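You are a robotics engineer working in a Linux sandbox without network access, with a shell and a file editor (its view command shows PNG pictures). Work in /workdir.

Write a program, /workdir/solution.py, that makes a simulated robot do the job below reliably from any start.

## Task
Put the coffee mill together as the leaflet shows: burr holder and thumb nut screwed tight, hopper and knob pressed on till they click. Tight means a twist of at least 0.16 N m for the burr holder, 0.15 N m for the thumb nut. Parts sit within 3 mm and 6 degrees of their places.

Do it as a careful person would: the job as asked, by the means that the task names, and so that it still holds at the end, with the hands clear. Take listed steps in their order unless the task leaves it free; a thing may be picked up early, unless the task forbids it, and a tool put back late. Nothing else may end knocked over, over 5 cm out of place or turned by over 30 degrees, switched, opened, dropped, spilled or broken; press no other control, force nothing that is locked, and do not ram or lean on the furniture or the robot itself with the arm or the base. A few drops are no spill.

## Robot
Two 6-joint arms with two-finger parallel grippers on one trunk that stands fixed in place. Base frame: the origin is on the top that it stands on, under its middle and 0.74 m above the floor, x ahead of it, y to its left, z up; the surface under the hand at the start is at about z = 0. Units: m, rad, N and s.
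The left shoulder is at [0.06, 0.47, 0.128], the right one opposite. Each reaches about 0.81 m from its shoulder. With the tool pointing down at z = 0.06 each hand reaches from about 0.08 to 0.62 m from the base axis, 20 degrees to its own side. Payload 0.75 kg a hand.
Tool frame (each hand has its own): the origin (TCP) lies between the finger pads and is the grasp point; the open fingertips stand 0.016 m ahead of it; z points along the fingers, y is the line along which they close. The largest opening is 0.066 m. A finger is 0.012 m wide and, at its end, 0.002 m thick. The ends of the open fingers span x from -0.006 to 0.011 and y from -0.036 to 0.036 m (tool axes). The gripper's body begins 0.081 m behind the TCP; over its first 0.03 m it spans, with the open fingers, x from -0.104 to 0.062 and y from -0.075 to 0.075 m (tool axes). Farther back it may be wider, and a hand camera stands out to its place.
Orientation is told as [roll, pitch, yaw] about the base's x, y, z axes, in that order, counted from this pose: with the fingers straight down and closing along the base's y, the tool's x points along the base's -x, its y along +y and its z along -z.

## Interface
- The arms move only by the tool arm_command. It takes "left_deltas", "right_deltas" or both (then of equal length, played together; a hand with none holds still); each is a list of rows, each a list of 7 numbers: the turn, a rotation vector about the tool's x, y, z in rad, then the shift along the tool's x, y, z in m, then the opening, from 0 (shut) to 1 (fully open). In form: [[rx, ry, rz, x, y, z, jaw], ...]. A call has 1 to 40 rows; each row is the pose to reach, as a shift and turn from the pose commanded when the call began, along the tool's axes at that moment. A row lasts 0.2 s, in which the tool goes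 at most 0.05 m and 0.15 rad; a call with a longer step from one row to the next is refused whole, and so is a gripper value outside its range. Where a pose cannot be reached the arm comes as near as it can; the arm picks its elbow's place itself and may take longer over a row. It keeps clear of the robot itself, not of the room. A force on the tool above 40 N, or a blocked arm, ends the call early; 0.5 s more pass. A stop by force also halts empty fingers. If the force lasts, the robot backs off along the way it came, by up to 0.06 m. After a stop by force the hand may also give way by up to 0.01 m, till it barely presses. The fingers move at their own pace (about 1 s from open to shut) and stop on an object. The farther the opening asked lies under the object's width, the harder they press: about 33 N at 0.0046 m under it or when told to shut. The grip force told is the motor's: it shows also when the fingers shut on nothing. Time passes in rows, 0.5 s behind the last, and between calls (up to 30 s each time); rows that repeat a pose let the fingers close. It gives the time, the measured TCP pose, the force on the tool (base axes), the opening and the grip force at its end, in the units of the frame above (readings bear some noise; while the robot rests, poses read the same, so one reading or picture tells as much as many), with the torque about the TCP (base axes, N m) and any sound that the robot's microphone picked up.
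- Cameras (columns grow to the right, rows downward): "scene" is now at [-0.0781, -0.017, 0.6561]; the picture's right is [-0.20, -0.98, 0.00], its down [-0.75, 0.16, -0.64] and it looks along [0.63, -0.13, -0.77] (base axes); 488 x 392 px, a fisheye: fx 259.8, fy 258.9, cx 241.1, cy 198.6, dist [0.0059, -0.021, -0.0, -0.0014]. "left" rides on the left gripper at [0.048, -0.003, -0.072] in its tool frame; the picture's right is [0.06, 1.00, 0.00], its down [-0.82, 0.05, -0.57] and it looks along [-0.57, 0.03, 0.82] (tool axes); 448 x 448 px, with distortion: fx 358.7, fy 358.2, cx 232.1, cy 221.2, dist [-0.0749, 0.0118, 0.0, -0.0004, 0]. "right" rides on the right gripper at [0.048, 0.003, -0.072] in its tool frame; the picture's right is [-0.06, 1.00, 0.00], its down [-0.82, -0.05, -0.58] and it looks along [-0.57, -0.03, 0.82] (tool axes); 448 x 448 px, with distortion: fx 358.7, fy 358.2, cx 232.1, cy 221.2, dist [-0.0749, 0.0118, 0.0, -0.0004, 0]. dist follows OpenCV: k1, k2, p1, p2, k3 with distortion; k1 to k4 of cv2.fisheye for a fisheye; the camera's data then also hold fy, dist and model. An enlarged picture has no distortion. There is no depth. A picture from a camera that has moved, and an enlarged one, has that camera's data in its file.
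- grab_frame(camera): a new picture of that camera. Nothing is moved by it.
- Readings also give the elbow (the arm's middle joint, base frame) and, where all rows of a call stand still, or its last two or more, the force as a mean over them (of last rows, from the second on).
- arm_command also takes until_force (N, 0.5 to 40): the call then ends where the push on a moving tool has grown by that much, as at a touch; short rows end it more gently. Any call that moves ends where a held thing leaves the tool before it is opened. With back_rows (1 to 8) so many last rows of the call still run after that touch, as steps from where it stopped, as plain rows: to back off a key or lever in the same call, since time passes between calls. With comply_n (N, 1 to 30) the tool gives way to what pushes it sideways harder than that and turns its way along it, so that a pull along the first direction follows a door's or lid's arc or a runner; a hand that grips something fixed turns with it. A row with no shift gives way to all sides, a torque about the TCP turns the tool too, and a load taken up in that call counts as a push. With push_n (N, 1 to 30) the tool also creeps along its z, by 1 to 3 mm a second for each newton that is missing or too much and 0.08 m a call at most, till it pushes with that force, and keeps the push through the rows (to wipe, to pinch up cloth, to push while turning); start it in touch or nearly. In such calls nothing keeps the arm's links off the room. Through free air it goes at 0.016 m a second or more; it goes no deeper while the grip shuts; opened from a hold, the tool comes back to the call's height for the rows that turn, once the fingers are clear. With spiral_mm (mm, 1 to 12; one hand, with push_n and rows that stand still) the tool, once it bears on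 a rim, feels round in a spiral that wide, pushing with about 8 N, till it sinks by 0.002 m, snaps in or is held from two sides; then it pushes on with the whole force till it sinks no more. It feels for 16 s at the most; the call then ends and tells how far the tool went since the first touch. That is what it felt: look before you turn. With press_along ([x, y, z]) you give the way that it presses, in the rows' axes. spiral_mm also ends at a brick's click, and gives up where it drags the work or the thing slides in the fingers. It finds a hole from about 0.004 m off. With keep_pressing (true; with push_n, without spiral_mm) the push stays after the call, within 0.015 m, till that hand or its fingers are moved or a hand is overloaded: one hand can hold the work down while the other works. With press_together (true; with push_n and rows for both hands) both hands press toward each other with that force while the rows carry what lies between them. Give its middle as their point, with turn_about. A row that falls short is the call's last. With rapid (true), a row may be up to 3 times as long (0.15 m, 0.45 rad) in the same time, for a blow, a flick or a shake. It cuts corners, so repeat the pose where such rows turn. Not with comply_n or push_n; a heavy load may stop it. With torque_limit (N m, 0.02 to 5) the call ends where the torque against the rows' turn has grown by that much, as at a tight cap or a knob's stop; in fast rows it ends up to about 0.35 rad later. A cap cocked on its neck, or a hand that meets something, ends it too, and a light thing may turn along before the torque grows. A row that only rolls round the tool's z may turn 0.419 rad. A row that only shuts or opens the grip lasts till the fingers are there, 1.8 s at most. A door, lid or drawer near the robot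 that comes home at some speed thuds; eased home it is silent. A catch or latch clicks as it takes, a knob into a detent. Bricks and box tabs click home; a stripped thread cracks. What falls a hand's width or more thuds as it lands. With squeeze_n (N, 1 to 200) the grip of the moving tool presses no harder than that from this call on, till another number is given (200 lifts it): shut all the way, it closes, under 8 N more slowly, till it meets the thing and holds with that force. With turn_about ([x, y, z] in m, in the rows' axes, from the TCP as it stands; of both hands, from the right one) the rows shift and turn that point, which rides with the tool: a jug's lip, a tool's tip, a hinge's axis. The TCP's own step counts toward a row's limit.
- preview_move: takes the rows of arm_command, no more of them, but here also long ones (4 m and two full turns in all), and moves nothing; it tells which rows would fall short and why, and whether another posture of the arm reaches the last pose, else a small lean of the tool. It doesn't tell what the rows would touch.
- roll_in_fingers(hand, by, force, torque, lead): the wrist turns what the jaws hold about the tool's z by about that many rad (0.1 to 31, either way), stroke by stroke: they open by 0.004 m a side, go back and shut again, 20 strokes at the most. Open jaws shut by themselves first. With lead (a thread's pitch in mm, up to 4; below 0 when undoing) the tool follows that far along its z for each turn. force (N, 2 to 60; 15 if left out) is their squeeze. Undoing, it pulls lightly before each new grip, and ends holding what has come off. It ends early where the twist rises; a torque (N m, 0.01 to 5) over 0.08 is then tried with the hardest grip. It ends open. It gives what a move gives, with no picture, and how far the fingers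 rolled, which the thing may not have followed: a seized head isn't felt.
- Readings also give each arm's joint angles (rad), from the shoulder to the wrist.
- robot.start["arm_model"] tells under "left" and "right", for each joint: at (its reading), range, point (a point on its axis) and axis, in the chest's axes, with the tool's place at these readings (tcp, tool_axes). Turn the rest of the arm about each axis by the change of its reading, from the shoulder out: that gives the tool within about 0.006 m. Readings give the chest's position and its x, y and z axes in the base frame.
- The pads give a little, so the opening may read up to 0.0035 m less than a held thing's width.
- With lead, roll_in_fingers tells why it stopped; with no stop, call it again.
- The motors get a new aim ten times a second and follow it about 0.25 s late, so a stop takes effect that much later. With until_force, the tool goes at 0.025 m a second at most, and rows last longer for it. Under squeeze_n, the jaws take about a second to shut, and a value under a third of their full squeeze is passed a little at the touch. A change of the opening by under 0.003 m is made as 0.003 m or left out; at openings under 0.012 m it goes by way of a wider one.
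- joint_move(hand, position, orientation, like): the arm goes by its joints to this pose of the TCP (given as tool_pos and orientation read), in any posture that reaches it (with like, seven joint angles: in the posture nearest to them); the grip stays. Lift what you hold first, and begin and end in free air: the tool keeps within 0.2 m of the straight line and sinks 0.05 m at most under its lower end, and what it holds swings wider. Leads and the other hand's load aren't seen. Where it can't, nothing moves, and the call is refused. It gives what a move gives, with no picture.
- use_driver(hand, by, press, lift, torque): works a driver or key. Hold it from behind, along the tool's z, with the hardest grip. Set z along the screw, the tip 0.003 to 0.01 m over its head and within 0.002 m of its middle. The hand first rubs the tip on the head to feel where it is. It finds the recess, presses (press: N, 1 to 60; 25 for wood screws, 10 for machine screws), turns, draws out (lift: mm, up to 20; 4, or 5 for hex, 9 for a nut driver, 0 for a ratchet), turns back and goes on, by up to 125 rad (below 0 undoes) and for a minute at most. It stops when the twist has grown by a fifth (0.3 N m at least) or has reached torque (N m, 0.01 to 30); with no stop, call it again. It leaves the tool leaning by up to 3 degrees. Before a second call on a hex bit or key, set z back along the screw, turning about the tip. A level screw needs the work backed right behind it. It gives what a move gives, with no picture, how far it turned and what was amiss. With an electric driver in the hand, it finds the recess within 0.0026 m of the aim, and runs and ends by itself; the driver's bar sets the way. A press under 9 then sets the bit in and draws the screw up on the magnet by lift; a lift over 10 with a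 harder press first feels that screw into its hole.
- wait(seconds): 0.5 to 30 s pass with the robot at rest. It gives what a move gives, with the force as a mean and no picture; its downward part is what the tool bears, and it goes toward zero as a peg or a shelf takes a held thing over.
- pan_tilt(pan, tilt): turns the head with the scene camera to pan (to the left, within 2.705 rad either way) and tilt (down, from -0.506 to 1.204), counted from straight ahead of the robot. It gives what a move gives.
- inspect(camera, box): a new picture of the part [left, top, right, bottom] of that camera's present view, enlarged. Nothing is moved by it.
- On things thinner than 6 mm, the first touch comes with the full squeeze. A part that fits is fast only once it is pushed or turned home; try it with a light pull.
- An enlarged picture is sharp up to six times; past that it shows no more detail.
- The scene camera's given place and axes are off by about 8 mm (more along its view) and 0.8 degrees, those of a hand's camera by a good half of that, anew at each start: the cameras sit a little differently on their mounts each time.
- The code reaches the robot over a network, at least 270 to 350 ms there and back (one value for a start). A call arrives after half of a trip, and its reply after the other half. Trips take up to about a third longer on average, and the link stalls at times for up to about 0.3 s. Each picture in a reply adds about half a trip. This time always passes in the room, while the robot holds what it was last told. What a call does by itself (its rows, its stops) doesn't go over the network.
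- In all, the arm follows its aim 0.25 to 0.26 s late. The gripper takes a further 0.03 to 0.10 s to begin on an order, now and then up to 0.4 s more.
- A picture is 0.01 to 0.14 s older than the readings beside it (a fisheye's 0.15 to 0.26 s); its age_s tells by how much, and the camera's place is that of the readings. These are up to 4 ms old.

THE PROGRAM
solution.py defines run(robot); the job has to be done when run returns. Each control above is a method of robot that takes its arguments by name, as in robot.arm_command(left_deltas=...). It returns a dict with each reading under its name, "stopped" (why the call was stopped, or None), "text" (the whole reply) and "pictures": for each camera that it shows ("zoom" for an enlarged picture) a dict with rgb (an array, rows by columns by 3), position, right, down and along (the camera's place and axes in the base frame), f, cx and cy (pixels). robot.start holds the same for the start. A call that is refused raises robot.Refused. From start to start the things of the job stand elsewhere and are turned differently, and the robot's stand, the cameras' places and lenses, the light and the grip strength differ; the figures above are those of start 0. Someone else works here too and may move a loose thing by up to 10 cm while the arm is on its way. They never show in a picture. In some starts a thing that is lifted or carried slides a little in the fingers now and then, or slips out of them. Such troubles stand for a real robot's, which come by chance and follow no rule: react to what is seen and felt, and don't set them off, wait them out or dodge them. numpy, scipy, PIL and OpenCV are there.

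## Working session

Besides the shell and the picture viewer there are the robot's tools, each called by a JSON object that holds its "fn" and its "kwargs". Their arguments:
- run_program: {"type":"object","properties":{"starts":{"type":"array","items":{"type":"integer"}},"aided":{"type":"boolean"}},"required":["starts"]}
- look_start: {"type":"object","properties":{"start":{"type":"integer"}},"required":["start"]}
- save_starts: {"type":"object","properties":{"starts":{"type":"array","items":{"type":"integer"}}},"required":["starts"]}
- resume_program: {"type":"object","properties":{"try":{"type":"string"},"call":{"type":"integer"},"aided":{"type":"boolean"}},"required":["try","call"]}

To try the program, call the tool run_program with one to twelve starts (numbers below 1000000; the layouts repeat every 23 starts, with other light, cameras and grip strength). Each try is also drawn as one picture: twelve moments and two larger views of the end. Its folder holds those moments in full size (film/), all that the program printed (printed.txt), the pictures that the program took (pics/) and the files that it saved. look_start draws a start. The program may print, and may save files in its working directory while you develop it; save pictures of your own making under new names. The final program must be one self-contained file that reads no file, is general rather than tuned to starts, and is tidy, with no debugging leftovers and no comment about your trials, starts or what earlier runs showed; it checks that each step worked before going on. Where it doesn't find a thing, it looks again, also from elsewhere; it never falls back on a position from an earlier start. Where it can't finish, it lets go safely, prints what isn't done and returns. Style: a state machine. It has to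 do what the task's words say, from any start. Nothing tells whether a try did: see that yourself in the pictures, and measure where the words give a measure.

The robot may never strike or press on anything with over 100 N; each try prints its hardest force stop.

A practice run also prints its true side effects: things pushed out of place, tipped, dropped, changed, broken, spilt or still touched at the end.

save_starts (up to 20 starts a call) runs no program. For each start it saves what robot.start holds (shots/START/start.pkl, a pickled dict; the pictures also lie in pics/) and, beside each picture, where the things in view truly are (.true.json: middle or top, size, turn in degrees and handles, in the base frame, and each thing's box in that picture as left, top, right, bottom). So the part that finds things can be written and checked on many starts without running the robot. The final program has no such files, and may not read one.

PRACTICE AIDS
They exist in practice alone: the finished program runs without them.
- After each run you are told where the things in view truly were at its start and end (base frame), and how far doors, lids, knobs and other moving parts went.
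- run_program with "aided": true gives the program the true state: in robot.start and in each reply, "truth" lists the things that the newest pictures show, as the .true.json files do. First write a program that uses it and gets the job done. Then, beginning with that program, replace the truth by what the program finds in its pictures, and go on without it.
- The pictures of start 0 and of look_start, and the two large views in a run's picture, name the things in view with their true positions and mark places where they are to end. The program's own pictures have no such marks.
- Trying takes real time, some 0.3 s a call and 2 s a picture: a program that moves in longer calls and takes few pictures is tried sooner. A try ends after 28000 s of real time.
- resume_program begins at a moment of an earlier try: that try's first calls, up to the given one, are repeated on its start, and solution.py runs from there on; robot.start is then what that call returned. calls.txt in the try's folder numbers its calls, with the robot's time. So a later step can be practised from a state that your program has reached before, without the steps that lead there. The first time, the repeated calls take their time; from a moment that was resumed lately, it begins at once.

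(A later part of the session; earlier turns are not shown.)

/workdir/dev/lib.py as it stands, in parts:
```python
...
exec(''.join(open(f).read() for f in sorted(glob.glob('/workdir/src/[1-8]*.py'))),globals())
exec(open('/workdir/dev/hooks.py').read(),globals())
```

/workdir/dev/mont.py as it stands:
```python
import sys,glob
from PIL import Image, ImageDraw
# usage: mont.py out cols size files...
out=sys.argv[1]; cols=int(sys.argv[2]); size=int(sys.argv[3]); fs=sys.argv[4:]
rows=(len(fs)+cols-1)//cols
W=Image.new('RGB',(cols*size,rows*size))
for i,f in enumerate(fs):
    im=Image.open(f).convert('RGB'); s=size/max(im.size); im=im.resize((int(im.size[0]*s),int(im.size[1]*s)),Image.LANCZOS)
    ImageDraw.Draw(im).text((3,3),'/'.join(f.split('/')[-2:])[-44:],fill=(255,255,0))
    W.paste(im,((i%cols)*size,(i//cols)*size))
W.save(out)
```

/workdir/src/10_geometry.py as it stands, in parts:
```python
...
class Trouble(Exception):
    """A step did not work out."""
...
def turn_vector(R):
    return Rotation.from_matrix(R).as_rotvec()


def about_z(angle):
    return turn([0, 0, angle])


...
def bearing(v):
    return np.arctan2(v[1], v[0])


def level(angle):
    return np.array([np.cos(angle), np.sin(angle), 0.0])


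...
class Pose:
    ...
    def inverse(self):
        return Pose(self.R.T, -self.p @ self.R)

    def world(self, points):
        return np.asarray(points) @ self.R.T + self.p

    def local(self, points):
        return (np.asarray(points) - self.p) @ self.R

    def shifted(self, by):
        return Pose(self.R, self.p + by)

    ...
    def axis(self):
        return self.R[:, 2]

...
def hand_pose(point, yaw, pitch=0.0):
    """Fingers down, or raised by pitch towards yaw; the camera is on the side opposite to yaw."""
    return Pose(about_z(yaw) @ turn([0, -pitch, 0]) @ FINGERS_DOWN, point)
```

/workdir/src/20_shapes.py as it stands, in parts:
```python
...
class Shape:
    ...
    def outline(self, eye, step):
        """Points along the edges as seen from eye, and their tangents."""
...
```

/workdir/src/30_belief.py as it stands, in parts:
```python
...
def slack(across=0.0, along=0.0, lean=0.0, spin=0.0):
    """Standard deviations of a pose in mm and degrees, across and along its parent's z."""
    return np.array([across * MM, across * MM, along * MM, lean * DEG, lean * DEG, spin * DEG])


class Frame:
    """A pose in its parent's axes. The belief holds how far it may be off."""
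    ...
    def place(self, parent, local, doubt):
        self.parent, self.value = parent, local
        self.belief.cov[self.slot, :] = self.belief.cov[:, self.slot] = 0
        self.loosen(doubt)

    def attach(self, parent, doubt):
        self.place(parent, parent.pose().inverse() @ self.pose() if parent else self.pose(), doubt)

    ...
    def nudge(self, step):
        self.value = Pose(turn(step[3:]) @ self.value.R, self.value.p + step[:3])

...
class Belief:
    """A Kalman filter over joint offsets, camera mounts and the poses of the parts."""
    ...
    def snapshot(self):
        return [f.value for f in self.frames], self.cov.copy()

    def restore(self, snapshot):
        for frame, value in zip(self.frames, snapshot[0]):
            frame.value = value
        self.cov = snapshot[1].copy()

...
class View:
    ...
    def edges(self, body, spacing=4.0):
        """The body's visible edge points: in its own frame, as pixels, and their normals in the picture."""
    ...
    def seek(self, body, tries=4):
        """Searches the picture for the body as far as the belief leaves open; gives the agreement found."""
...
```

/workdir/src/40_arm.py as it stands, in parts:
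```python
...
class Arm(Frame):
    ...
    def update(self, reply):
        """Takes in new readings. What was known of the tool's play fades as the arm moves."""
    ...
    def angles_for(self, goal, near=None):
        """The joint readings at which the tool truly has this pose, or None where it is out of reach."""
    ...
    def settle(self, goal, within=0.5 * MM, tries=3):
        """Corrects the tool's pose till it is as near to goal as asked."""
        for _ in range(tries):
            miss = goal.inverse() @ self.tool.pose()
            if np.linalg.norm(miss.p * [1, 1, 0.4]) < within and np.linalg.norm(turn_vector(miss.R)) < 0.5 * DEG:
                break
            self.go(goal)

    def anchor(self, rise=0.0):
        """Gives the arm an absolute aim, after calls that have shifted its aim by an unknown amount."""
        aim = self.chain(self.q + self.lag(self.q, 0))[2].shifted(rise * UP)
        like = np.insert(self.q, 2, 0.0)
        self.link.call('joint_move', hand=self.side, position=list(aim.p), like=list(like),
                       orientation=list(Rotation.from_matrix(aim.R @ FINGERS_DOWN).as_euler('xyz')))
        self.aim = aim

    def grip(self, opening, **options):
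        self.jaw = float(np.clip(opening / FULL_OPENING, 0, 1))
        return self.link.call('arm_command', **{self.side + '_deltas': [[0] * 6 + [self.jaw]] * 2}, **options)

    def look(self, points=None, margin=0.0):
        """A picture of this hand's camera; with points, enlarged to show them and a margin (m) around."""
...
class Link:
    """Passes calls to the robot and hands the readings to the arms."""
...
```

```bash
cd /workdir && ls start0/pics runs runs/004_start2 runs/004_start2/pics | head -100; cat solution.py; cat shots/0/pics/*.true.json | head -150
```

```text
runs:
003_start1
004_start2
005_start2
006_start10
006_start13
006_start18
006_start2
007_start2

runs/004_start2:
calls.txt
film
film.png
pics
printed.txt
solution.py
v_burr_holder_0.png
v_burr_holder_1.png
v_coffee_mill_jar_0.png
v_coffee_mill_jar_1.png
v_crank_knob_0.png
v_crank_knob_1.png
v_mill_crank_0.png
v_mill_crank_1.png
v_mill_hopper_0.png
v_mill_hopper_1.png
v_mill_spindle_0.png
v_mill_spindle_1.png
v_ring_burr_0.png
v_ring_burr_1.png
v_thumb_nut_0.png
v_thumb_nut_1.png

runs/004_start2/pics:
000_left.json
000_left.png
000_right.json
000_right.png
000_scene.json
000_scene.png
002_left.json
002_left.png
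003_zoom.json
003_zoom.png
005_left.json
005_left.png
006_zoom.json
006_zoom.png
009_left.json
009_left.png
010_zoom.json
010_zoom.png
013_left.json
013_left.png
014_zoom.json
014_zoom.png
016_left.json
016_left.png
017_zoom.json
017_zoom.png
020_left.json
020_left.png
021_zoom.json
021_zoom.png
023_left.json
023_left.png
024_zoom.json
024_zoom.png
027_left.json
027_left.png
028_zoom.json
028_zoom.png
031_right.json
031_right.png
033_zoom.json
033_zoom.png
035_right.json
035_right.png
036_zoom.json
036_zoom.png
039_right.json
039_right.png
040_zoom.json
040_zoom.png
042_right.json
042_right.png
043_zoom.json
043_zoom.png
046_right.json
046_right.png
047_zoom.json
047_zoom.png
049_right.json
049_right.png
050_zoom.json
050_zoom.png
053_right.json
053_right.png
054_zoom.json
import numpy as np, cv2, pickle
from PIL import Image
from scipy.spatial.transform import Rotation as Rot
R0=np.diag([-1.,1,-1])
def rot_of(o): return Rot.from_euler('xyz',o).as_matrix()@R0
def ori_of(R): return Rot.from_matrix(R@R0.T).as_euler('xyz')
def proj(p,P):
    d=np.array(P)-p['position']; x,y,z=d@p['right'],d@p['down'],d@p['along']
    if p.get('model')=='fisheye':
        th=np.arctan2(np.hypot(x,y),z); k=th/np.hypot(x,y)
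        return p['cx']+p['f']*x*k, p['cy']+p['f']*y*k
    return p['cx']+p['f']*x/z, p['cy']+p['f']*y/z
def run(robot):
    T={t['name']:t for t in robot.start['truth']}
    log=[]
    def shot(hand,tag,box=None):
        r=robot.wait(seconds=0.5)
        g=robot.grab_frame(camera=hand) if box is None else robot.inspect(camera=hand,box=box)
        p=g['pictures'][hand if box is None else 'zoom']
        log.append(dict(hand=hand,tag=tag,r=r,pic=p)); Image.fromarray(p['rgb']).save(f'{tag}.png')
        return p
    robot.joint_move(hand='left',position=[0.2,0.3,0.15],orientation=[0,0,-1.2])
    robot.joint_move(hand='right',position=[0.17,-0.2,0.15],orientation=[0,0,1.5])
    for o in (1,0.75,0.5,0.25,0):
        robot.arm_command(left_deltas=[[0]*6+[o]]*4,right_deltas=[[0]*6+[o]]*4)
        for h in ('left','right'): shot(h,f'f_{h}_{o}')
    robot.arm_command(left_deltas=[[0]*6+[1]]*4,right_deltas=[[0]*6+[1]]*4)
    robot.joint_move(hand='right',position=[0.2,-0.15,0.2],orientation=[0,-0.96,1.5])
    for k,y in enumerate((-1.57,0,-0.8)):
        robot.joint_move(hand='left',position=[0.22,0.1,0.14],orientation=[0,0,y])
        shot('right',f'h_{k}')
    robot.joint_move(hand='left',position=[0.2,0.4,0.2],orientation=[0,0,0])
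    robot.joint_move(hand='right',position=[0.2,-0.4,0.2],orientation=[0,0,0])
    for hand,names in (('left',[('crank knob',-0.4),('ring burr',0.4),('thumb nut',-0.4),('burr holder',-0.4)]),('right',[('mill hopper',0.7),('mill spindle',0.5),('mill crank',0.0),('coffee mill jar',0.8)])):
        for n,yaw in names:
            c=np.array(T[n]['centre']); pitch=-0.72; dist=0.27 if n in('ring burr','thumb nut','mill spindle','mill hopper') else 0.22
            R=rot_of([0,pitch,yaw])
            cam=np.array([0.048,0,-0.072]); al=np.array([-0.57,0,0.82])
            pos=c-R@(cam+al*dist)
            pos[2]=max(pos[2],0.075)
            try:
                robot.joint_move(hand=hand,position=list(pos+[0,0,0.08]),orientation=[0,pitch,yaw])
                robot.joint_move(hand=hand,position=list(pos),orientation=[0,pitch,yaw])
            except robot.Refused as e:
                print(n,'refused',e); continue
            p=shot(hand,'w_'+n.split()[-1])
            u,v=proj(p,c)
            s=int(max(T[n]['size'])/dist*358*0.5+24)
            shot(hand,'s_'+n.split()[-1],[int(u-s),int(v-s),int(u+s),int(v+s)])
        robot.joint_move(hand=hand,position=[0.2,0.4 if hand=='left' else -0.4,0.25],orientation=[0,0,0])
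    pickle.dump(dict(start=robot.start,log=log),open('log.pkl','wb'))
{"time_s": 0.0, "things": [{"name": "coffee mill jar", "centre": [0.342, -0.188, 0.036], "size": [0.06, 0.06, 0.072], "yaw": 24.0, "tilt": 0, "foot_top_z": [0.0, 0.072]}, {"name": "mill spindle", "centre": [0.369, -0.361, 0.045], "size": [0.025, 0.025, 0.083], "yaw": 81.0, "tilt": 0, "foot_top_z": [0.004, 0.087]}, {"name": "ring burr", "centre": [0.379, 0.129, 0.015], "size": [0.049, 0.039, 0.022], "yaw": 122.0, "tilt": 0, "foot_top_z": [0.004, 0.026], "box": [223, 58, 283, 118]}, {"name": "mill crank", "centre": [0.275, -0.397, 0.017], "size": [0.1, 0.022, 0.026], "yaw": -95.0, "tilt": 0, "foot_top_z": [0.004, 0.03]}, {"name": "burr holder", "centre": [0.296, 0.041, 0.019], "size": [0.058, 0.058, 0.029], "yaw": 92.0, "tilt": 0, "foot_top_z": [0.004, 0.033], "box": [89, -18, 168, 9]}, {"name": "mill hopper", "centre": [0.352, -0.449, 0.029], "size": [0.058, 0.058, 0.05], "yaw": 81.0, "tilt": 0, "foot_top_z": [0.004, 0.054]}, {"name": "thumb nut", "centre": [0.386, 0.042, 0.013], "size": [0.024, 0.024, 0.018], "yaw": 92.0, "tilt": 0, "foot_top_z": [0.004, 0.022], "box": [124, 73, 158, 110]}, {"name": "crank knob", "centre": [0.289, 0.131, 0.021], "size": [0.028, 0.028, 0.033], "yaw": 92.0, "tilt": 0, "foot_top_z": [0.004, 0.037]}, {"name": "dish tray", "centre": [0.336, 0.085, 0.006], "size": [0.18, 0.18, 0.012], "yaw": -88.0, "tilt": 0, "foot_top_z": [0.0, 0.012], "box": [55, -17, 328, 143]}, {"name": "leaflet", "centre": [0.59, -0.186, 0.133], "size": [0.42, 0.193, 0.265], "yaw": -80.0, "tilt": 0, "foot_top_z": [0.0, 0.265], "box": [-8, 182, 164, 460]}, {"name": "dish tray", "centre": [0.317, -0.403, 0.006], "size": [0.18, 0.18, 0.012], "yaw": -99.0, "tilt": 0, "foot_top_z": [0.0, 0.012]}, {"name": "checked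 tea towel", "centre": [0.309, 0.495, 0.021], "corners": [[0.209, 0.384, 0.012], [0.289, 0.328, 0.001], [0.394, 0.581, 0.012], [0.256, 0.595, 0.003]], "top_z": 0.071, "own_corners": [[0.298, 0.499, 0.001], [0.382, 0.561, 0.001], [0.266, 0.584, 0.001], [0.289, 0.328, 0.001]], "lies_open": 0.29}]}{"time_s": 0.0, "things": [{"name": "coffee mill jar", "centre": [0.342, -0.188, 0.036], "size": [0.06, 0.06, 0.072], "yaw": 24.0, "tilt": 0, "foot_top_z": [0.0, 0.072], "box": [178, 53, 251, 138]}, {"name": "mill spindle", "centre": [0.369, -0.361, 0.045], "size": [0.025, 0.025, 0.083], "yaw": 81.0, "tilt": 0, "foot_top_z": [0.004, 0.087], "box": [-3, 104, 59, 152]}, {"name": "ring burr", "centre": [0.379, 0.129, 0.015], "size": [0.049, 0.039, 0.022], "yaw": 122.0, "tilt": 0, "foot_top_z": [0.004, 0.026]}, {"name": "mill crank", "centre": [0.275, -0.397, 0.017], "size": [0.1, 0.022, 0.026], "yaw": -95.0, "tilt": 0, "foot_top_z": [0.004, 0.03], "box": [-3, 3, 37, 32]}, {"name": "burr holder", "centre": [0.296, 0.041, 0.019], "size": [0.058, 0.058, 0.029], "yaw": 92.0, "tilt": 0, "foot_top_z": [0.004, 0.033], "box": [441, 6, 469, 75]}, {"name": "mill hopper", "centre": [0.352, -0.449, 0.029], "size": [0.058, 0.058, 0.05], "yaw": 81.0, "tilt": 0, "foot_top_z": [0.004, 0.054]}, {"name": "thumb nut", "centre": [0.386, 0.042, 0.013], "size": [0.024, 0.024, 0.018], "yaw": 92.0, "tilt": 0, "foot_top_z": [0.004, 0.022], "box": [435, 123, 468, 152]}, {"name": "crank knob", "centre": [0.289, 0.131, 0.021], "size": [0.028, 0.028, 0.033], "yaw": 92.0, "tilt": 0, "foot_top_z": [0.004, 0.037]}, {"name": "dish tray", "centre": [0.336, 0.085, 0.006], "size": [0.18, 0.18, 0.012], "yaw": -88.0, "tilt": 0, "foot_top_z": [0.0, 0.012], "box": [396, -14, 471, 177]}, {"name": "leaflet", "centre": [0.59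, -0.186, 0.133], "size": [0.42, 0.193, 0.265], "yaw": -80.0, "tilt": 0, "foot_top_z": [0.0, 0.265], "box": [25, 205, 445, 455]}, {"name": "dish tray", "centre": [0.317, -0.403, 0.006], "size": [0.18, 0.18, 0.012], "yaw": -99.0, "tilt": 0, "foot_top_z": [0.0, 0.012], "box": [-7, -16, 90, 166]}, {"name": "checked tea towel", "centre": [0.309, 0.495, 0.021], "corners": [[0.209, 0.384, 0.012], [0.289, 0.328, 0.001], [0.394, 0.581, 0.012], [0.256, 0.595, 0.003]], "top_z": 0.071, "own_corners": [[0.298, 0.499, 0.001], [0.382, 0.561, 0.001], [0.266, 0.584, 0.001], [0.289, 0.328, 0.001]], "lies_open": 0.29}]}{"time_s": 0.0, "things": [{"name": "coffee mill jar", "centre": [0.342, -0.188, 0.036], "size": [0.06, 0.06, 0.072], "yaw": 24.0, "tilt": 0, "foot_top_z": [0.0, 0.072], "box": [258, 203, 279, 230]}, {"name": "mill spindle", "centre": [0.369, -0.361, 0.045], "size": [0.025, 0.025, 0.083], "yaw": 81.0, "tilt": 0, "foot_top_z": [0.004, 0.087], "box": [313, 188, 322, 209]}, {"name": "ring burr", "centre": [0.379, 0.129, 0.015], "size": [0.049, 0.039, 0.022], "yaw": 122.0, "tilt": 0, "foot_top_z": [0.004, 0.026], "box": [156, 219, 172, 234]}, {"name": "mill crank", "centre": [0.275, -0.397, 0.017], "size": [0.1, 0.022, 0.026], "yaw": -95.0, "tilt": 0, "foot_top_z": [0.004, 0.03], "box": [322, 219, 352, 231]}, {"name": "burr holder", "centre": [0.296, 0.041, 0.019], "size": [0.058, 0.058, 0.029], "yaw": 92.0, "tilt": 0, "foot_top_z": [0.004, 0.033], "box": [185, 234, 205, 257]}, {"name": "mill hopper", "centre": [0.352, -0.449, 0.029], "size": [0.058, 0.058, 0.05], "yaw": 81.0, "tilt": 0, "foot_top_z": [0.004, 0.054], "box": [333, 189, 354, 212]}, {"name": "thumb nut", "centre": [0.386, 0.042, 0.013], "size": [0.024, 0.024, 0.018], "yaw": 92.0, "tilt": 0, "foot_top_z": [0.004, 0.022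], "box": [188, 217, 196, 226]}, {"name": "crank knob", "centre": [0.289, 0.131, 0.021], "size": [0.028, 0.028, 0.033], "yaw": 92.0, "tilt": 0, "foot_top_z": [0.004, 0.037], "box": [158, 245, 169, 258]}, {"name": "dish tray", "centre": [0.336, 0.085, 0.006], "size": [0.18, 0.18, 0.012], "yaw": -88.0, "tilt": 0, "foot_top_z": [0.0, 0.012], "box": [149, 209, 213, 271]}, {"name": "leaflet", "centre": [0.59, -0.186, 0.133], "size": [0.42, 0.193, 0.265], "yaw": -80.0, "tilt": 0, "foot_top_z": [0.0, 0.265], "box": [177, 96, 312, 202]}, {"name": "dish tray", "centre": [0.317, -0.403, 0.006], "size": [0.18, 0.18, 0.012], "yaw": -99.0, "tilt": 0, "foot_top_z": [0.0, 0.012], "box": [302, 193, 366, 242]}, {"name": "checked tea towel", "centre": [0.309, 0.495, 0.021], "corners": [[0.209, 0.384, 0.012], [0.289, 0.328, 0.001], [0.394, 0.581, 0.012], [0.256, 0.595, 0.003]], "top_z": 0.071, "own_corners": [[0.298, 0.499, 0.001], [0.382, 0.561, 0.001], [0.266, 0.584, 0.001], [0.289, 0.328, 0.001]], "lies_open": 0.29, "box": [33, 233, 109, 299]}]}
```

View /workdir/start0/pics/000_scene.png

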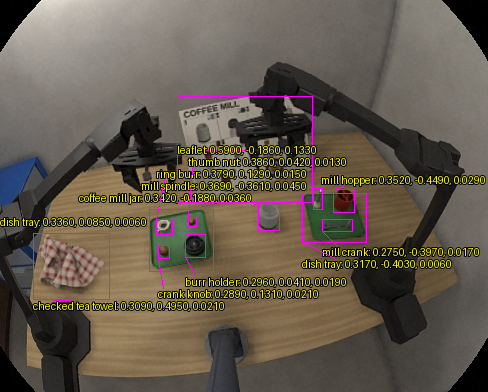

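```bash
cd /workdir && python3 dev/mont.py /tmp/m.png 4 330 runs/004_start2/v_*_0.png runs/007_start2/s_*.png; ls runs/007_start2; cat runs/007_start2/calls.txt | head -20; tail -30 runs/007_start2/printed.txt
```

```text
calls.txt
f_left_0.25.png
f_left_0.5.png
f_left_0.75.png
f_left_0.png
f_left_1.png
f_right_0.25.png
f_right_0.5.png
f_right_0.75.png
f_right_0.png
f_right_1.png
film
film.png
h_0.png
h_1.png
h_2.png
log.pkl
pics
printed.txt
s_burr.png
s_crank.png
s_holder.png
s_hopper.png
s_jar.png
s_knob.png
s_nut.png
s_spindle.png
solution.py
w_burr.png
w_crank.png
w_holder.png
w_hopper.png
w_jar.png
w_knob.png
w_nut.png
w_spindle.png
1 2.3 s joint_move
2 4.3 s joint_move
3 6.0 s arm_command
4 7.3 s wait
5 7.7 s grab_frame
6 9.3 s wait
7 9.7 s grab_frame
8 12.0 s arm_command
9 13.3 s wait
10 13.6 s grab_frame
11 15.4 s wait
12 15.8 s grab_frame
13 17.9 s arm_command
14 19.3 s wait
15 19.6 s grab_frame
16 21.3 s wait
17 21.7 s grab_frame
18 24.3 s arm_command
19 25.6 s wait
20 26.0 s grab_frame
```

View /tmp/m.png

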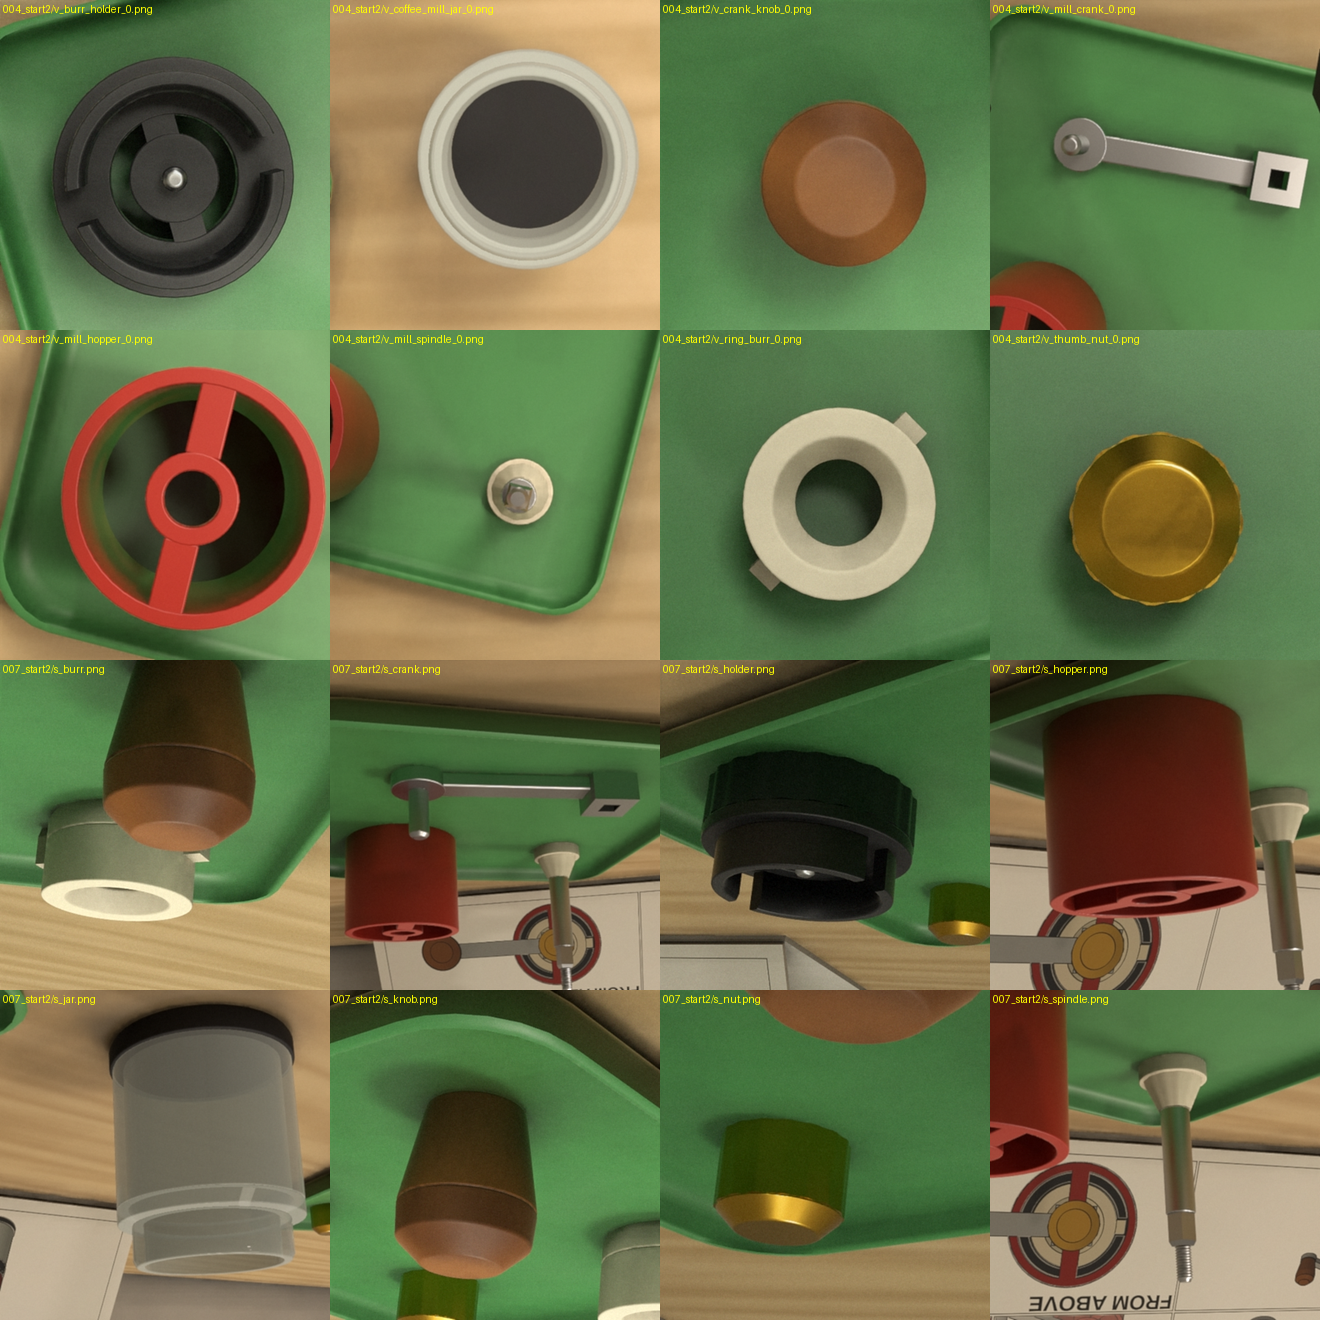

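```bash
cd /workdir && cat > /tmp/spot.py <<'E'
import json,glob,numpy as np
for s in range(23):
    T=json.load(open(glob.glob(f'shots/{s}/pics/*scene.true.json')[0]))['things']
    trays=[t for t in T if t['name']=='dish tray']
    jar=[t for t in T if 'jar' in t['name']][0]
    X,Y=np.meshgrid(np.arange(.1,.35,.005),np.arange(-.15,.15,.005))
    cl=np.full(X.shape,9.)
    for t in trays:
        a=np.radians(t['yaw']);dx,dy=X-t['centre'][0],Y-t['centre'][1]
        u,v=abs(dx*np.cos(a)+dy*np.sin(a))-.09,abs(-dx*np.sin(a)+dy*np.cos(a))-.09
        cl=np.minimum(cl,np.hypot(np.maximum(u,0),np.maximum(v,0)))
    reach=np.maximum(np.hypot(X-.06,Y-.47),np.hypot(X-.06,Y+.47))
    out=[]
    for post in (.16,.18,.2):
        ok=(cl>.045)&(np.hypot(X,Y)>=post)
        r=np.where(ok,reach,9);i=np.unravel_index(r.argmin(),r.shape)
        out.append((round(X[i],3),round(Y[i],3),round(r[i],3)))
    print(s,[(t['centre'][:2],round((t['yaw']+45)%90-45)) for t in trays],jar['centre'][:2],[tuple(map(float,o)) for o in out],[t['name'] for t in T if t['name'] not in('dish tray','leaflet','coffee mill jar','mill spindle','ring burr','mill crank','burr holder','mill hopper','thumb nut','crank knob','checked tea towel')])
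E
python3 /tmp/spot.py; python3 dev/mont.py /tmp/m.png 4 330 shots/{1,3,5,7,9,11,13,15,17,19,21,22}/pics/000_scene.png
```

```text
0 [([0.336, 0.085], 2), ([0.317, -0.403], -9)] [0.342, -0.188] [(0.16, 0.0, 0.481), (0.18, 0.0, 0.485), (0.2, 0.0, 0.49)] []
1 [([0.327, -0.489], 14), ([0.331, -0.008], -10)] [0.334, -0.287] [(0.16, 0.0, 0.481), (0.18, 0.0, 0.485), (0.2, 0.03, 0.519)] []
2 [([0.346, 0.125], 22), ([0.345, -0.306], -17)] [0.295, -0.132] [(0.16, 0.0, 0.481), (0.18, 0.0, 0.485), (0.2, 0.0, 0.49)] []
3 [([0.328, -0.211], -6), ([0.329, 0.169], -3)] [0.296, -0.022] [(0.16, 0.0, 0.481), (0.18, 0.0, 0.485), (0.2, 0.0, 0.49)] []
4 [([0.321, 0.126], -2), ([0.328, -0.393], -14)] [0.364, -0.103] [(0.16, 0.0, 0.481), (0.18, 0.0, 0.485), (0.2, 0.0, 0.49)] []
5 [([0.324, 0.095], 11), ([0.324, -0.353], -5)] [0.294, -0.104] [(0.16, 0.0, 0.481), (0.18, 0.0, 0.485), (0.2, 0.0, 0.49)] []
6 [([0.304, 0.009], -27), ([0.34, -0.459], 11)] [0.334, -0.191] [(0.16, 0.025, 0.505), (0.175, 0.055, 0.537), (0.185, 0.08, 0.564)] []
7 [([0.334, 0.09], -21), ([0.309, -0.362], 2)] [0.292, -0.106] [(0.16, 0.0, 0.481), (0.18, 0.0, 0.485), (0.2, -0.005, 0.495)] []
8 [([0.33, 0.195], 2), ([0.342, -0.294], 8)] [0.37, -0.016] [(0.16, 0.0, 0.481), (0.18, 0.0, 0.485), (0.2, 0.0, 0.49)] []
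9 [([0.331, 0.038], 23), ([0.325, -0.417], -7)] [0.283, -0.161] [(0.16, 0.0, 0.481), (0.18, 0.0, 0.485), (0.2, 0.0, 0.49)] []
10 [([0.318, 0.171], 2), ([0.326, -0.352], 5)] [0.276, -0.106] [(0.16, 0.0, 0.481), (0.18, 0.0, 0.485), (0.2, 0.0, 0.49)] []
11 [([0.327, 0.068], -13), ([0.335, -0.41], 0)] [0.303, -0.156] [(0.16, 0.0, 0.481), (0.18, -0.025, 0.509), (0.195, -0.045, 0.532)] []
12 [([0.338, 0.075], -6), ([0.337, -0.396], -15)] [0.321, -0.179] [(0.16, 0.0, 0.481), (0.18, 0.0, 0.485), (0.2, -0.03, 0.519)] []
13 [([0.346, 0.202], 0), ([0.345, -0.298], -16)] [0.334, -0.035] [(0.16, 0.0, 0.481), (0.18, 0.0, 0.485), (0.2, 0.0, 0.49)] []
14 [([0.307, 0.068], -5), ([0.33, -0.396], 4)] [0.325, -0.108] [(0.16, 0.0, 0.481), (0.175, -0.045, 0.528), (0.195, -0.06, 0.547)] []
15 [([0.329, 0.071], 0), ([0.328, -0.325], -4)] [0.358, -0.174] [(0.16, 0.0, 0.481), (0.18, 0.0, 0.485), (0.195, -0.045, 0.532)] []
16 [([0.339, 0.13], 2), ([0.333, -0.29], -24)] [0.277, -0.112] [(0.16, 0.0, 0.481), (0.18, 0.0, 0.485), (0.2, 0.0, 0.49)] []
17 [([0.347, 0.11], 5), ([0.327, -0.397], 9)] [0.318, -0.187] [(0.16, 0.0, 0.481), (0.18, 0.0, 0.485), (0.2, 0.0, 0.49)] []
18 [([0.335, 0.17], 5), ([0.318, -0.288], -2)] [0.292, -0.074] [(0.16, 0.0, 0.481), (0.18, 0.0, 0.485), (0.2, 0.0, 0.49)] []
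19 [([0.348, 0.117], 4), ([0.347, -0.357], 0)] [0.32, -0.167] [(0.16, 0.0, 0.481), (0.18, 0.0, 0.485), (0.2, 0.0, 0.49)] []
20 [([0.35, 0.152], 22), ([0.326, -0.301], -14)] [0.28, -0.056] [(0.16, 0.0, 0.481), (0.18, 0.0, 0.485), (0.2, 0.0, 0.49)] []
21 [([0.326, 0.092], 15), ([0.329, -0.354], -21)] [0.32, -0.117] [(0.16, 0.0, 0.481), (0.18, 0.0, 0.485), (0.2, 0.0, 0.49)] []
22 [([0.322, -0.002], -11), ([0.336, -0.461], 8)] [0.311, -0.199] [(0.16, 0.0, 0.481), (0.18, 0.0, 0.485), (0.195, 0.055, 0.542)] []
```

View /tmp/m.png

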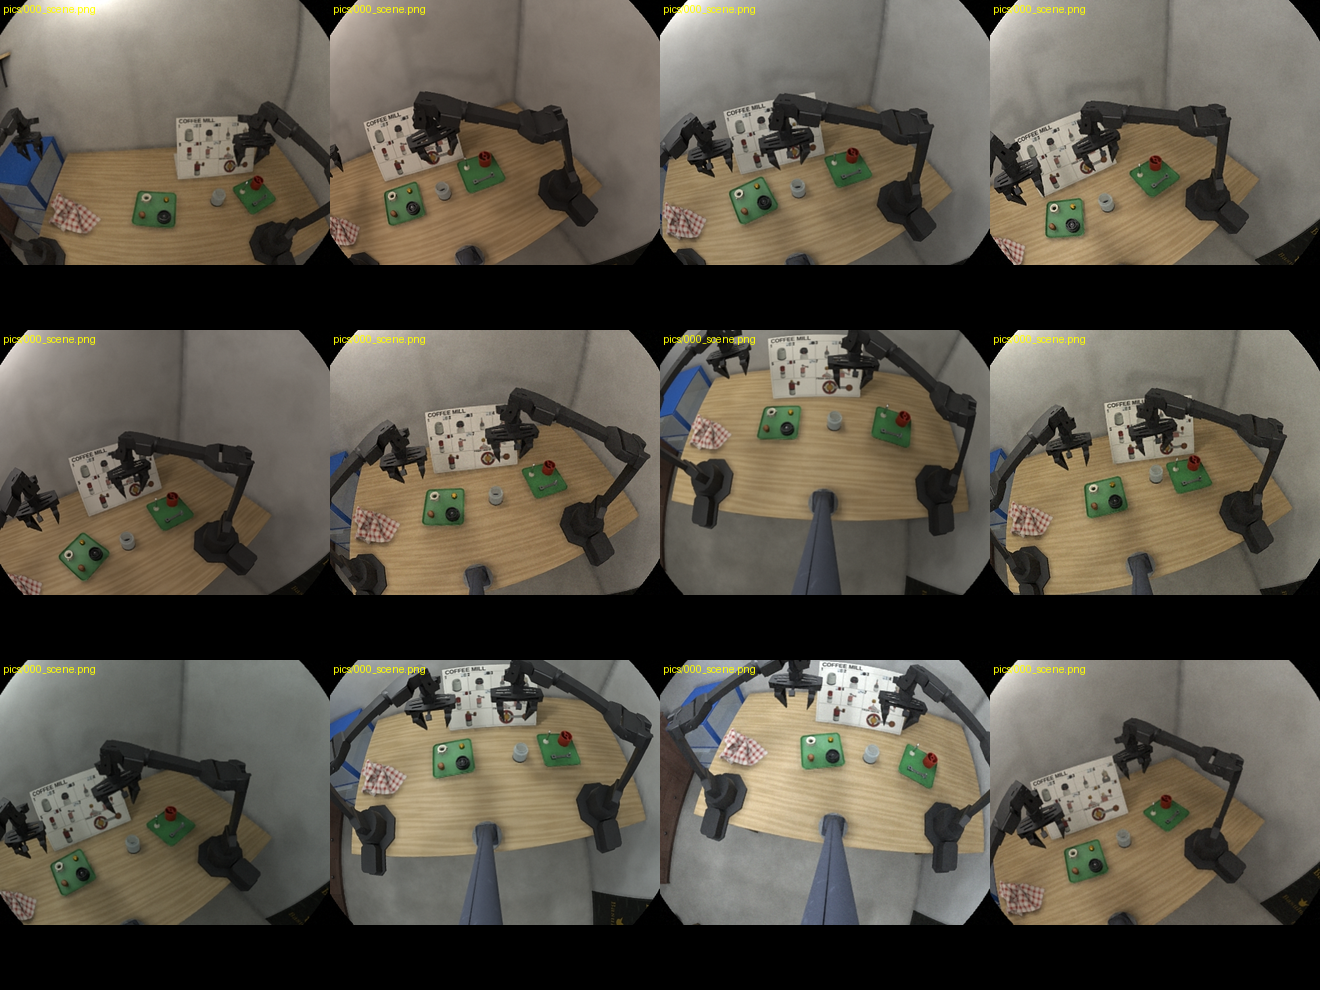

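```bash
cd /workdir && cat > dev/build.py <<'E'
"""build.py [exp.py]  -> solution.py (dev build with hooks);  build.py final -> clean build"""
import sys,glob,re
final=len(sys.argv)>1 and sys.argv[1]=='final'
parts=[open(f).read() for f in sorted(glob.glob('/workdir/src/[0-9]*.py'))]
s=''.join(parts)
if final:
    s=''.join(l for l in s.splitlines(True) if '#DEV' not in l)
    s=re.sub(r'\n{4,}','\n\n\n',s).rstrip()+'\n'
else:
    s+='\n'+open('/workdir/dev/hooks.py').read()
    for a in sys.argv[1:]:
        s+='\n'+(open(a).read() if a.endswith('.py') else a+'\n')
compile(s,'solution.py','exec')
open('/workdir/solution.py','w').write(s)
print(len(s.splitlines()),'lines')
E
cat > src/60_bench.py <<'E'
# ------------------------------------------------------ handling the parts

TRAY_FLOOR = 4 * MM
HAND_CORNERS = np.array([(x, y, z) for z, xs, ys in ((16, (-3, 9), (0, 3)), (0, (-9, 12), (1, 10)),
                                                     (-20, (-16, 16), (3, 18)), (-46, (-30, 32), (6, 35, 60)))
                         for x in xs for y in ys]) * MM
BODY_CORNERS = np.array([(x, y, -81) for x, y in ((-104, -25), (-104, 25), (-60, 0), (-25, -75), (-25, 75), (25, -75),
                                                  (25, 75), (62, -25), (62, 25))]) * MM


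class Bench:
    """Two arms, the belief about the parts, and the ways to look at, take and carry them."""

    def __init__(self, robot):
        self.link, self.belief = Link(robot), Belief()
        self.arms = self.link.arms = [Arm(self.belief, self.link, side) for side in ('left', 'right')]
        self.parts = {name: Frame(self.belief, None, Pose(), slack()) for name in SHAPES}
        self.calibrated = set()

    def other(self, arm):
        return self.arms[arm is self.arms[0]]

    def nearest_arm(self, point):
        return min(self.arms, key=lambda arm: np.linalg.norm((point - arm.shoulder)[:2]))

    def within_reach(self, arm, pose):
        """The pose, drawn towards the arm's shoulder as far as it has to be."""
        inwards = level(bearing(arm.shoulder - pose.p))
        for back in np.arange(0, 0.2, 0.01):
            if arm.angles_for(pose.shifted((back + 0.005) * inwards - 0.01 * inwards)) is not None:
                return pose.shifted(back * inwards)
        raise Trouble(f'the {arm.side} hand cannot get near {np.round(pose.p, 3)}')

    def travel(self, arm, goal, height):
        """Up to this height, across, and down to goal."""
        now = arm.tool.pose()
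        corners = [self.within_reach(arm, pose.shifted((height - pose.p[2]) * UP))
                   for pose in (now, goal) if pose.p[2] < height - 0.005]
        arm.go(*corners, goal, step=0.035)

    def rest(self, arm, height=0.22):
        self.travel(arm, hand_pose((0.26, 0.3 * arm.sign, 0.22), -0.7 * arm.sign), height)

    def study(self, arm, names, margin=5 * MM, least=0.45):
        """Looks at these parts with the arm's camera and corrects the belief; gives the agreements."""
        bodies = [self.parts[name] for name in names]
        points = np.vstack([b.pose().world(b.shape.outline(b.pose().local(arm.camera.pose().p), 0.005)[0])
                            for b in bodies])
        view = arm.look(points, margin)
        scores = []
        for body in bodies:
            before = self.belief.snapshot()
            scores.append(view.seek(body))
            if scores[-1] < least:
                self.belief.restore(before)
        dev_view(self, view, arm, names, scores)  #DEV
        return scores

    def calibrate_camera(self, arm):
        """Finds where the camera sits on the hand, from the fingers in its picture."""
        view, start, results = arm.look(), self.belief.snapshot(), []
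        for depth in (0, 8 * MM, -8 * MM, 15 * MM, -15 * MM):
            arm.camera.nudge(np.r_[depth * arm.nominal.axis, 0, 0, 0])
            results.append((view.seek(arm.tool, tries=6), self.belief.snapshot()))
            self.belief.restore(start)
            if results[-1][0] > 0.93:
                break
        score, best = max(results, key=lambda r: r[0])
        self.belief.restore(best)
        dev_view(self, view, arm, ['hand'], [r[0] for r in results])  #DEV
        return score

    def looking_pose(self, arm, point, yaw, down, distance):
        """The tool's pose at which the camera looks at point, towards yaw and so far below the horizon."""
        tilt = np.arcsin(-arm.nominal.axis[0])
        R = hand_pose(point, yaw, np.pi / 2 - down - tilt).R
        return Pose(R, point - R @ arm.camera.value.world([0, 0, distance]))


E
cat > dev/hooks.py <<'E'
from PIL import Image
import pickle, time, os
np.set_printoptions(precision=2,suppress=True,linewidth=200)
NAMES={'coffee mill jar':'jar','burr holder':'holder','mill spindle':'spindle','ring burr':'ring','mill hopper':'hopper','mill crank':'crank','thumb nut':'nut','crank knob':'knob'}
def truth_pose(t):
    p=np.array([*t['centre'][:2],t['foot_top_z'][0]]); R=about_z(t['yaw']*DEG)
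    if t['name']=='mill crank': p=p-R[:,0]*0.0404
    return Pose(R,p)
def draw(view,bodies,scale=1):
    im=cv2.resize(view.rgb,None,fx=scale,fy=scale,interpolation=cv2.INTER_CUBIC)
    for b in bodies:
        _,uv,_=view.edges(b,max(2,7/scale))
        for u,v in (uv+0.5)*scale-0.5: cv2.circle(im,(int(round(u*4)),int(round(v*4))),3,(0,255,255),-1,cv2.LINE_AA,2)
    return Image.fromarray(im)
DEV=dict(calls=0,views=0)
def log(bench,*a):
    print(f"[{DEV['calls']:3d} {bench.link.reply['t']:6.1f}]",*a,flush=True)
def ps(p):
    return f"{np.round(p.p*1000,1).tolist()} lean {np.round(np.degrees(p.axis[:2]),1).tolist()} yaw {np.degrees(p.yaw):.1f}"
def dump_state(bench):
    rb=bench.link.robot; bench.link.robot=None
    try: return pickle.dumps(_plain(bench))
    finally: bench.link.robot=rb
class _P(pickle.Pickler):
    def persistent_id(self,o):
        if isinstance(o,type) and o.__name__ in globals() and globals()[o.__name__] is o: return ('c',o.__name__)
        if o is DEV.get('robot') and o is not None: return ('r',)
        if isinstance(o,Shape):
            for n,s in SHAPES.items():
                if s is o: return ('s',n)
class _U(pickle.Unpickler):
    def persistent_load(self,i):
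        return globals()[i[1]] if i[0]=='c' else SHAPES[i[1]] if i[0]=='s' else DEV.get('robot')
def save(o,name):
    with open(name,'wb') as f: _P(f).dump(o)
def load(name):
    with open(name,'rb') as f: return _U(f).load()
def checkpoint(bench,tag):
    save((bench,DEV['calls'],DEV['views']),f"cp_{DEV['calls']:04d}_{tag}.pkl"); log(bench,'CHECKPOINT',tag)
def dev_view(bench,view,arm,names,scores):
    DEV['views']+=1
    tag=f"v{DEV['views']:03d}_{arm.side[0] if arm else 's'}_{'-'.join(names)}"
    bodies=[arm.tool if n=='hand' else bench.parts[n] for n in names]
    draw(view,bodies).save(tag+'.jpg',quality=90)
    st=bench.link.start; rp=bench.link.reply
    bench.link.start=None; sm=view.smooth; gr=view.grain; view.smooth=view.grain=None
    lens=[a.lens for a in bench.arms]
    for a in bench.arms: a.lens={**a.lens,'rgb':None}
    bench.link.reply={k:v for k,v in rp.items() if k!='pictures'}
    save((bench,view),tag+'.pkl')
    for a,l in zip(bench.arms,lens): a.lens=l
    bench.link.start=st; bench.link.reply=rp; view.smooth=sm; view.grain=gr
    log(bench,tag,np.round(scores,2).tolist(),' | '.join(ps(b.value if b.parent is not None else b.pose()) for b in bodies if not(arm and b is arm.tool)))
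def load_view(name):
    b,v=load(name); v.smooth=cv2.GaussianBlur(v.rgb.astype(np.float32),(0,0),0.8); return b,v
_call=Link.call
def _counted(self,name,**kw):
    DEV['calls']+=1
    r=_call(self,name,**kw)
    if r.get('truth'):
        DEV.setdefault('truth',{}).update({NAMES[t['name']]:t for t in r['truth'] if t['name'] in NAMES})
    with open('replies.txt','a') as f: f.write(f"--- {DEV['calls']} {name} { {k:(v if 'deltas' not in k else len(v)) for k,v in kw.items()} }\n{r['text']}\n")
    if r.get('stopped'): print('      stopped:',r['stopped'])
    return r
Link.call=_counted
def aided_start(bench):
    rng=np.random.default_rng(0)
    for t in bench.link.start['truth']:
        if t['name'] in NAMES:
            n=NAMES[t['name']]; f=bench.parts[n]; f.shape=SHAPES[n]
            f.place(None,truth_pose(t).shifted([*rng.normal(0,.003,2),0]),slack(5,0.2,0.1,4 if n in('ring','crank','spindle','holder','hopper') else 0))
E
cat > dev/e1.py <<'E'
def miss(b,arm,g,tag=''):
    t=arm.tool.pose(); log(b,'  miss',tag,arm.side,(t.p-g.p)*1000,np.degrees(turn_vector(t.R@g.R.T)),'F',b.link.reply[arm.side+'_wrist_force'])
def run(robot):
    DEV['robot']=robot
    b=Bench(robot); aided_start(b); L,R=b.arms; P=b.parts
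    for arm in b.arms:
        arm.anchor()
        b.rest(arm); b.calibrate_camera(arm)
        log(b,'mount',(arm.camera.value.p-arm.nominal.p)*1000)
    for arm,names in ((L,['holder','ring','knob','nut']),(R,['hopper','crank','spindle'])):
        c=np.mean([P[n].pose().p for n in names],0); nat=bearing(c-arm.shoulder)
        for dy,down in ((0,70),(-1.2,60),(1.2,60)):
            g=b.within_reach(arm,b.looking_pose(arm,c,nat+dy,down*DEG,0.26))
            arm.go(g); miss(b,arm,g)
            b.study(arm,names,0.03)
            log(b,'offs',np.degrees(arm.value),(arm.camera.value.p-arm.nominal.p)*1000)
        b.rest(arm)
    checkpoint(b,'cal')
    j=P['jar']; yaw=bearing(j.pose().p-R.shoulder)
    g=hand_pose(j.pose().p+[0,0,0.12],yaw); b.travel(R,b.within_reach(R,g),0.16); miss(b,R,g); b.study(R,['jar'],0.015)
    for z in (0.1,0.0765):
        g=hand_pose(j.pose().p+[0,0,z],yaw); R.go(g); miss(b,R,g); R.settle(g); miss(b,R,g,'settled'); b.study(R,['jar'])
    R.grip(0); log(b,'width',R.width)
    j.attach(R.tool,slack(1,0.5,0.5)); b.study(R,['jar'])
    W=np.array([0.165,0,0]); yaw=bearing(W-R.shoulder)
    g=Pose(about_z(yaw-R.tool.pose().yaw+np.pi)@j.pose().R,W)@j.value.inverse()
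    b.travel(R,g.shifted([0,0,0.01]),0.15); b.study(R,['jar'])
    R.go(g.shifted([0,0,-0.001])); miss(b,R,g)
    R.grip(0.066); j.place(None,Pose(np.eye(3),[*j.pose().p[:2],0]),slack(1.5,0.1,0.1))
    R.go(g.shifted([0,0,0.05])); b.study(R,['jar'])
    g=b.looking_pose(R,W+[0,0,0.1],yaw,0*DEG,0.23); R.go(g); miss(b,R,g); b.study(R,['jar'])
    checkpoint(b,'jar')
    h=P['holder']; yaw=bearing(h.pose().p-L.shoulder)
    g=hand_pose(h.pose().p+[0,0,0.075],yaw); b.travel(L,b.within_reach(L,g),0.14); miss(b,L,g); b.study(L,['holder'],0.01)
    for z in (0.05,0.02):
        g=hand_pose(h.pose().p+[0,0,z],yaw); L.go(g); miss(b,L,g); L.settle(g); miss(b,L,g,'settled'); b.study(L,['holder'])
    L.grip(0); log(b,'width',L.width)
    h.attach(L.tool,slack(1,0.5,0.5,1)); b.study(L,['holder'])
    b.travel(L,hand_pose(W+[0,0,0.2],0),0.15); b.study(L,['holder']); b.study(R,['holder'])
    L.go(hand_pose(W+[0,0,0.11],0)); b.study(L,['holder','jar']); b.study(R,['holder','jar'])
    checkpoint(b,'held')
E
python3 dev/build.py dev/e1.py
```

```text
898 lines
```

{"fn": "run_program", "kwargs": {"starts": [2], "aided": true}}

```text
start 2: the program ran to its end; ended at 135 s after 63 calls; force stops 0; side effects: mill holder is still touched; picture: runs/008_start2/film.png
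truly, at the start (base frame, m): coffee mill jar middle [0.295, -0.132, 0.036], turned 67.0 degrees; mill spindle middle [0.403, -0.272, 0.045], turned 73.0 degrees; ring burr middle [0.372, 0.181, 0.015], turned 142.0 degrees; mill crank middle [0.305, -0.294, 0.017], turned -103.0 degrees; burr holder middle [0.323, 0.071, 0.019], turned 112.0 degrees; mill hopper middle [0.373, -0.357, 0.029], turned 73.0 degrees; thumb nut middle [0.407, 0.102, 0.013], turned 112.0 degrees; crank knob middle [0.286, 0.153, 0.021], turned 112.0 degrees; dish tray middle [0.346, 0.125, 0.006], turned -68.0 degrees; dish tray middle [0.345, -0.306, 0.006], turned -107.0 degrees; leaflet middle [0.592, -0.2, 0.133], turned -86.0 degrees
truly, at the end (base frame, m): coffee mill jar middle [0.165, -0.001, 0.036], turned 100.0 degrees; mill spindle middle [0.403, -0.272, 0.045], turned 73.0 degrees; ring burr middle [0.372, 0.181, 0.015], turned 142.0 degrees; mill crank middle [0.305, -0.294, 0.017], turned -103.0 degrees; burr holder middle [0.166, -0.001, 0.104], turned 169.0 degrees; mill hopper middle [0.373, -0.357, 0.029], turned 73.0 degrees; thumb nut middle [0.407, 0.102, 0.013], turned 112.0 degrees; crank knob middle [0.286, 0.153, 0.021], turned 112.0 degrees; dish tray middle [0.346, 0.125, 0.006], turned -68.0 degrees; dish tray middle [0.345, -0.306, 0.006], turned -107.0 degrees
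0.15  1.05  1.85] [ 2.53 -2.02 -8.59]
[ 22   62.1] CHECKPOINT cal
[ 23   65.5]   miss  right [ 0.1  -0.38  1.13] [ 0.12 -0.05  0.1 ] F [2.0, 2.1, 0.0]
[ 24   65.5] v009_r_jar [0.69] [293.0, -132.3, -0.1] lean [0.0, 0.0] yaw 67.0
[ 25   68.2]   miss  right [0.76 0.97 0.44] [ 0.18  0.02 -0.1 ] F [0.7, 2.1, -0.3]
[ 28   73.2]   miss settled right [-0.65 -0.32  0.44] [0.07 0.09 0.35] F [1.1, 1.9, 0.1]
[ 29   73.2] v010_r_jar [0.69] [293.0, -132.4, -0.1] lean [0.0, 0.0] yaw 67.0
[ 30   75.7]   miss  right [-0.6  -1.47  0.6 ] [-0.09  0.14  0.02] F [-0.6, -0.6, -0.2]
[ 32   79.1]   miss settled right [-0.29 -0.07 -0.71] [-0.06  0.11  0.02] F [1.9, 3.7, 0.2]
[ 33   79.1] v011_r_jar [0.66] [292.9, -132.5, -0.1] lean [0.0, 0.0] yaw 67.0
[ 34   82.1] width 0.0562
[ 35   82.1] v012_r_jar [0.62] [-1.3, -0.1, 75.9] lean [0.2, 0.2] yaw 168.1
[ 37   87.2] v013_r_jar [0.22] [-1.3, -0.1, 75.9] lean [0.2, 0.2] yaw 168.1
[ 38   89.5]   miss  right [-0.58 -0.37 -0.45] [ 0.18 -0.11 -0.17] F [-0.8, 0.8, -1.0]
[ 41   93.3] v014_r_jar [0.67] [164.5, -1.0, -0.0] lean [-0.0, 0.0] yaw 0.0
[ 42   98.5]   miss  right [1.37 2.72 2.71] [ 0.33  0.03 -0.5 ] F [0.4, 0.9, 0.3]
[ 43   98.5] v015_r_jar [0.86] [164.5, -1.5, 0.0] lean [-0.0, 0.1] yaw 0.0
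[ 43   98.5] CHECKPOINT jar
[ 44  103.3]   miss  left [-0.28 -1.06  0.1 ] [ 0.08 -0.01 -0.17] F [2.1, -3.9, 1.1]
[ 45  103.3] v016_l_holder [0.67] [320.1, 70.5, 3.9] lean [0.0, 0.0] yaw 110.6
[ 46  106.3]   miss  left [-0.77  0.85  0.21] [ 0.01 -0.08  0.03] F [-2.2, 2.1, -0.5]
[ 49  111.4]   miss settled left [ 0.25 -0.21 -1.01] [-0.11 -0.    0.03] F [3.5, -3.3, -0.5]
[ 50  111.4] v017_l_holder [0.69] [320.2, 70.4, 3.9] lean [0.0, 0.0] yaw 108.9
[ 51  114.3]   miss  left [ 0.02 -0.47  1.32] [-0.13 -0.02  0.03] F [0.5, -0.7, -0.2]
[ 54  119.3]   miss settled left [-0.59 -0.48  0.36] [-0.05  0.04  0.21] F [0.2, -0.5, -0.6]
[ 55  119.3] v018_l_holder [0.77] [319.9, 70.6, 3.9] lean [0.0, 0.0] yaw 111.3
[ 56  122.4] width 0.0581
[ 57  122.4] v019_l_holder [0.76] [0.1, 0.1, 21.4] lean [-0.0, -0.6] yaw 12.0
[ 59  129.3] v020_l_holder [0.68] [0.0, 0.1, 21.3] lean [0.0, -0.6] yaw 12.0
[ 60  129.3] v021_r_holder [0.53] [0.1, 0.1, 21.3] lean [-0.0, -0.6] yaw 12.0
[ 62  133.9] v022_l_holder-jar [0.75, 0.76] [0.1, 0.1, 21.3] lean [-0.0, -0.6] yaw 12.0 | [164.0, -0.8, -0.0] lean [-0.1, 0.1] yaw 0.0
[ 63  133.9] v023_r_holder-jar [0.68, 0.79] [0.0, 0.1, 21.3] lean [0.0, -0.6] yaw 12.0 | [163.8, -0.7, -0.0] lean [-0.0, 0.1] yaw 0.0
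[ 63  133.9] CHECKPOINT held
```

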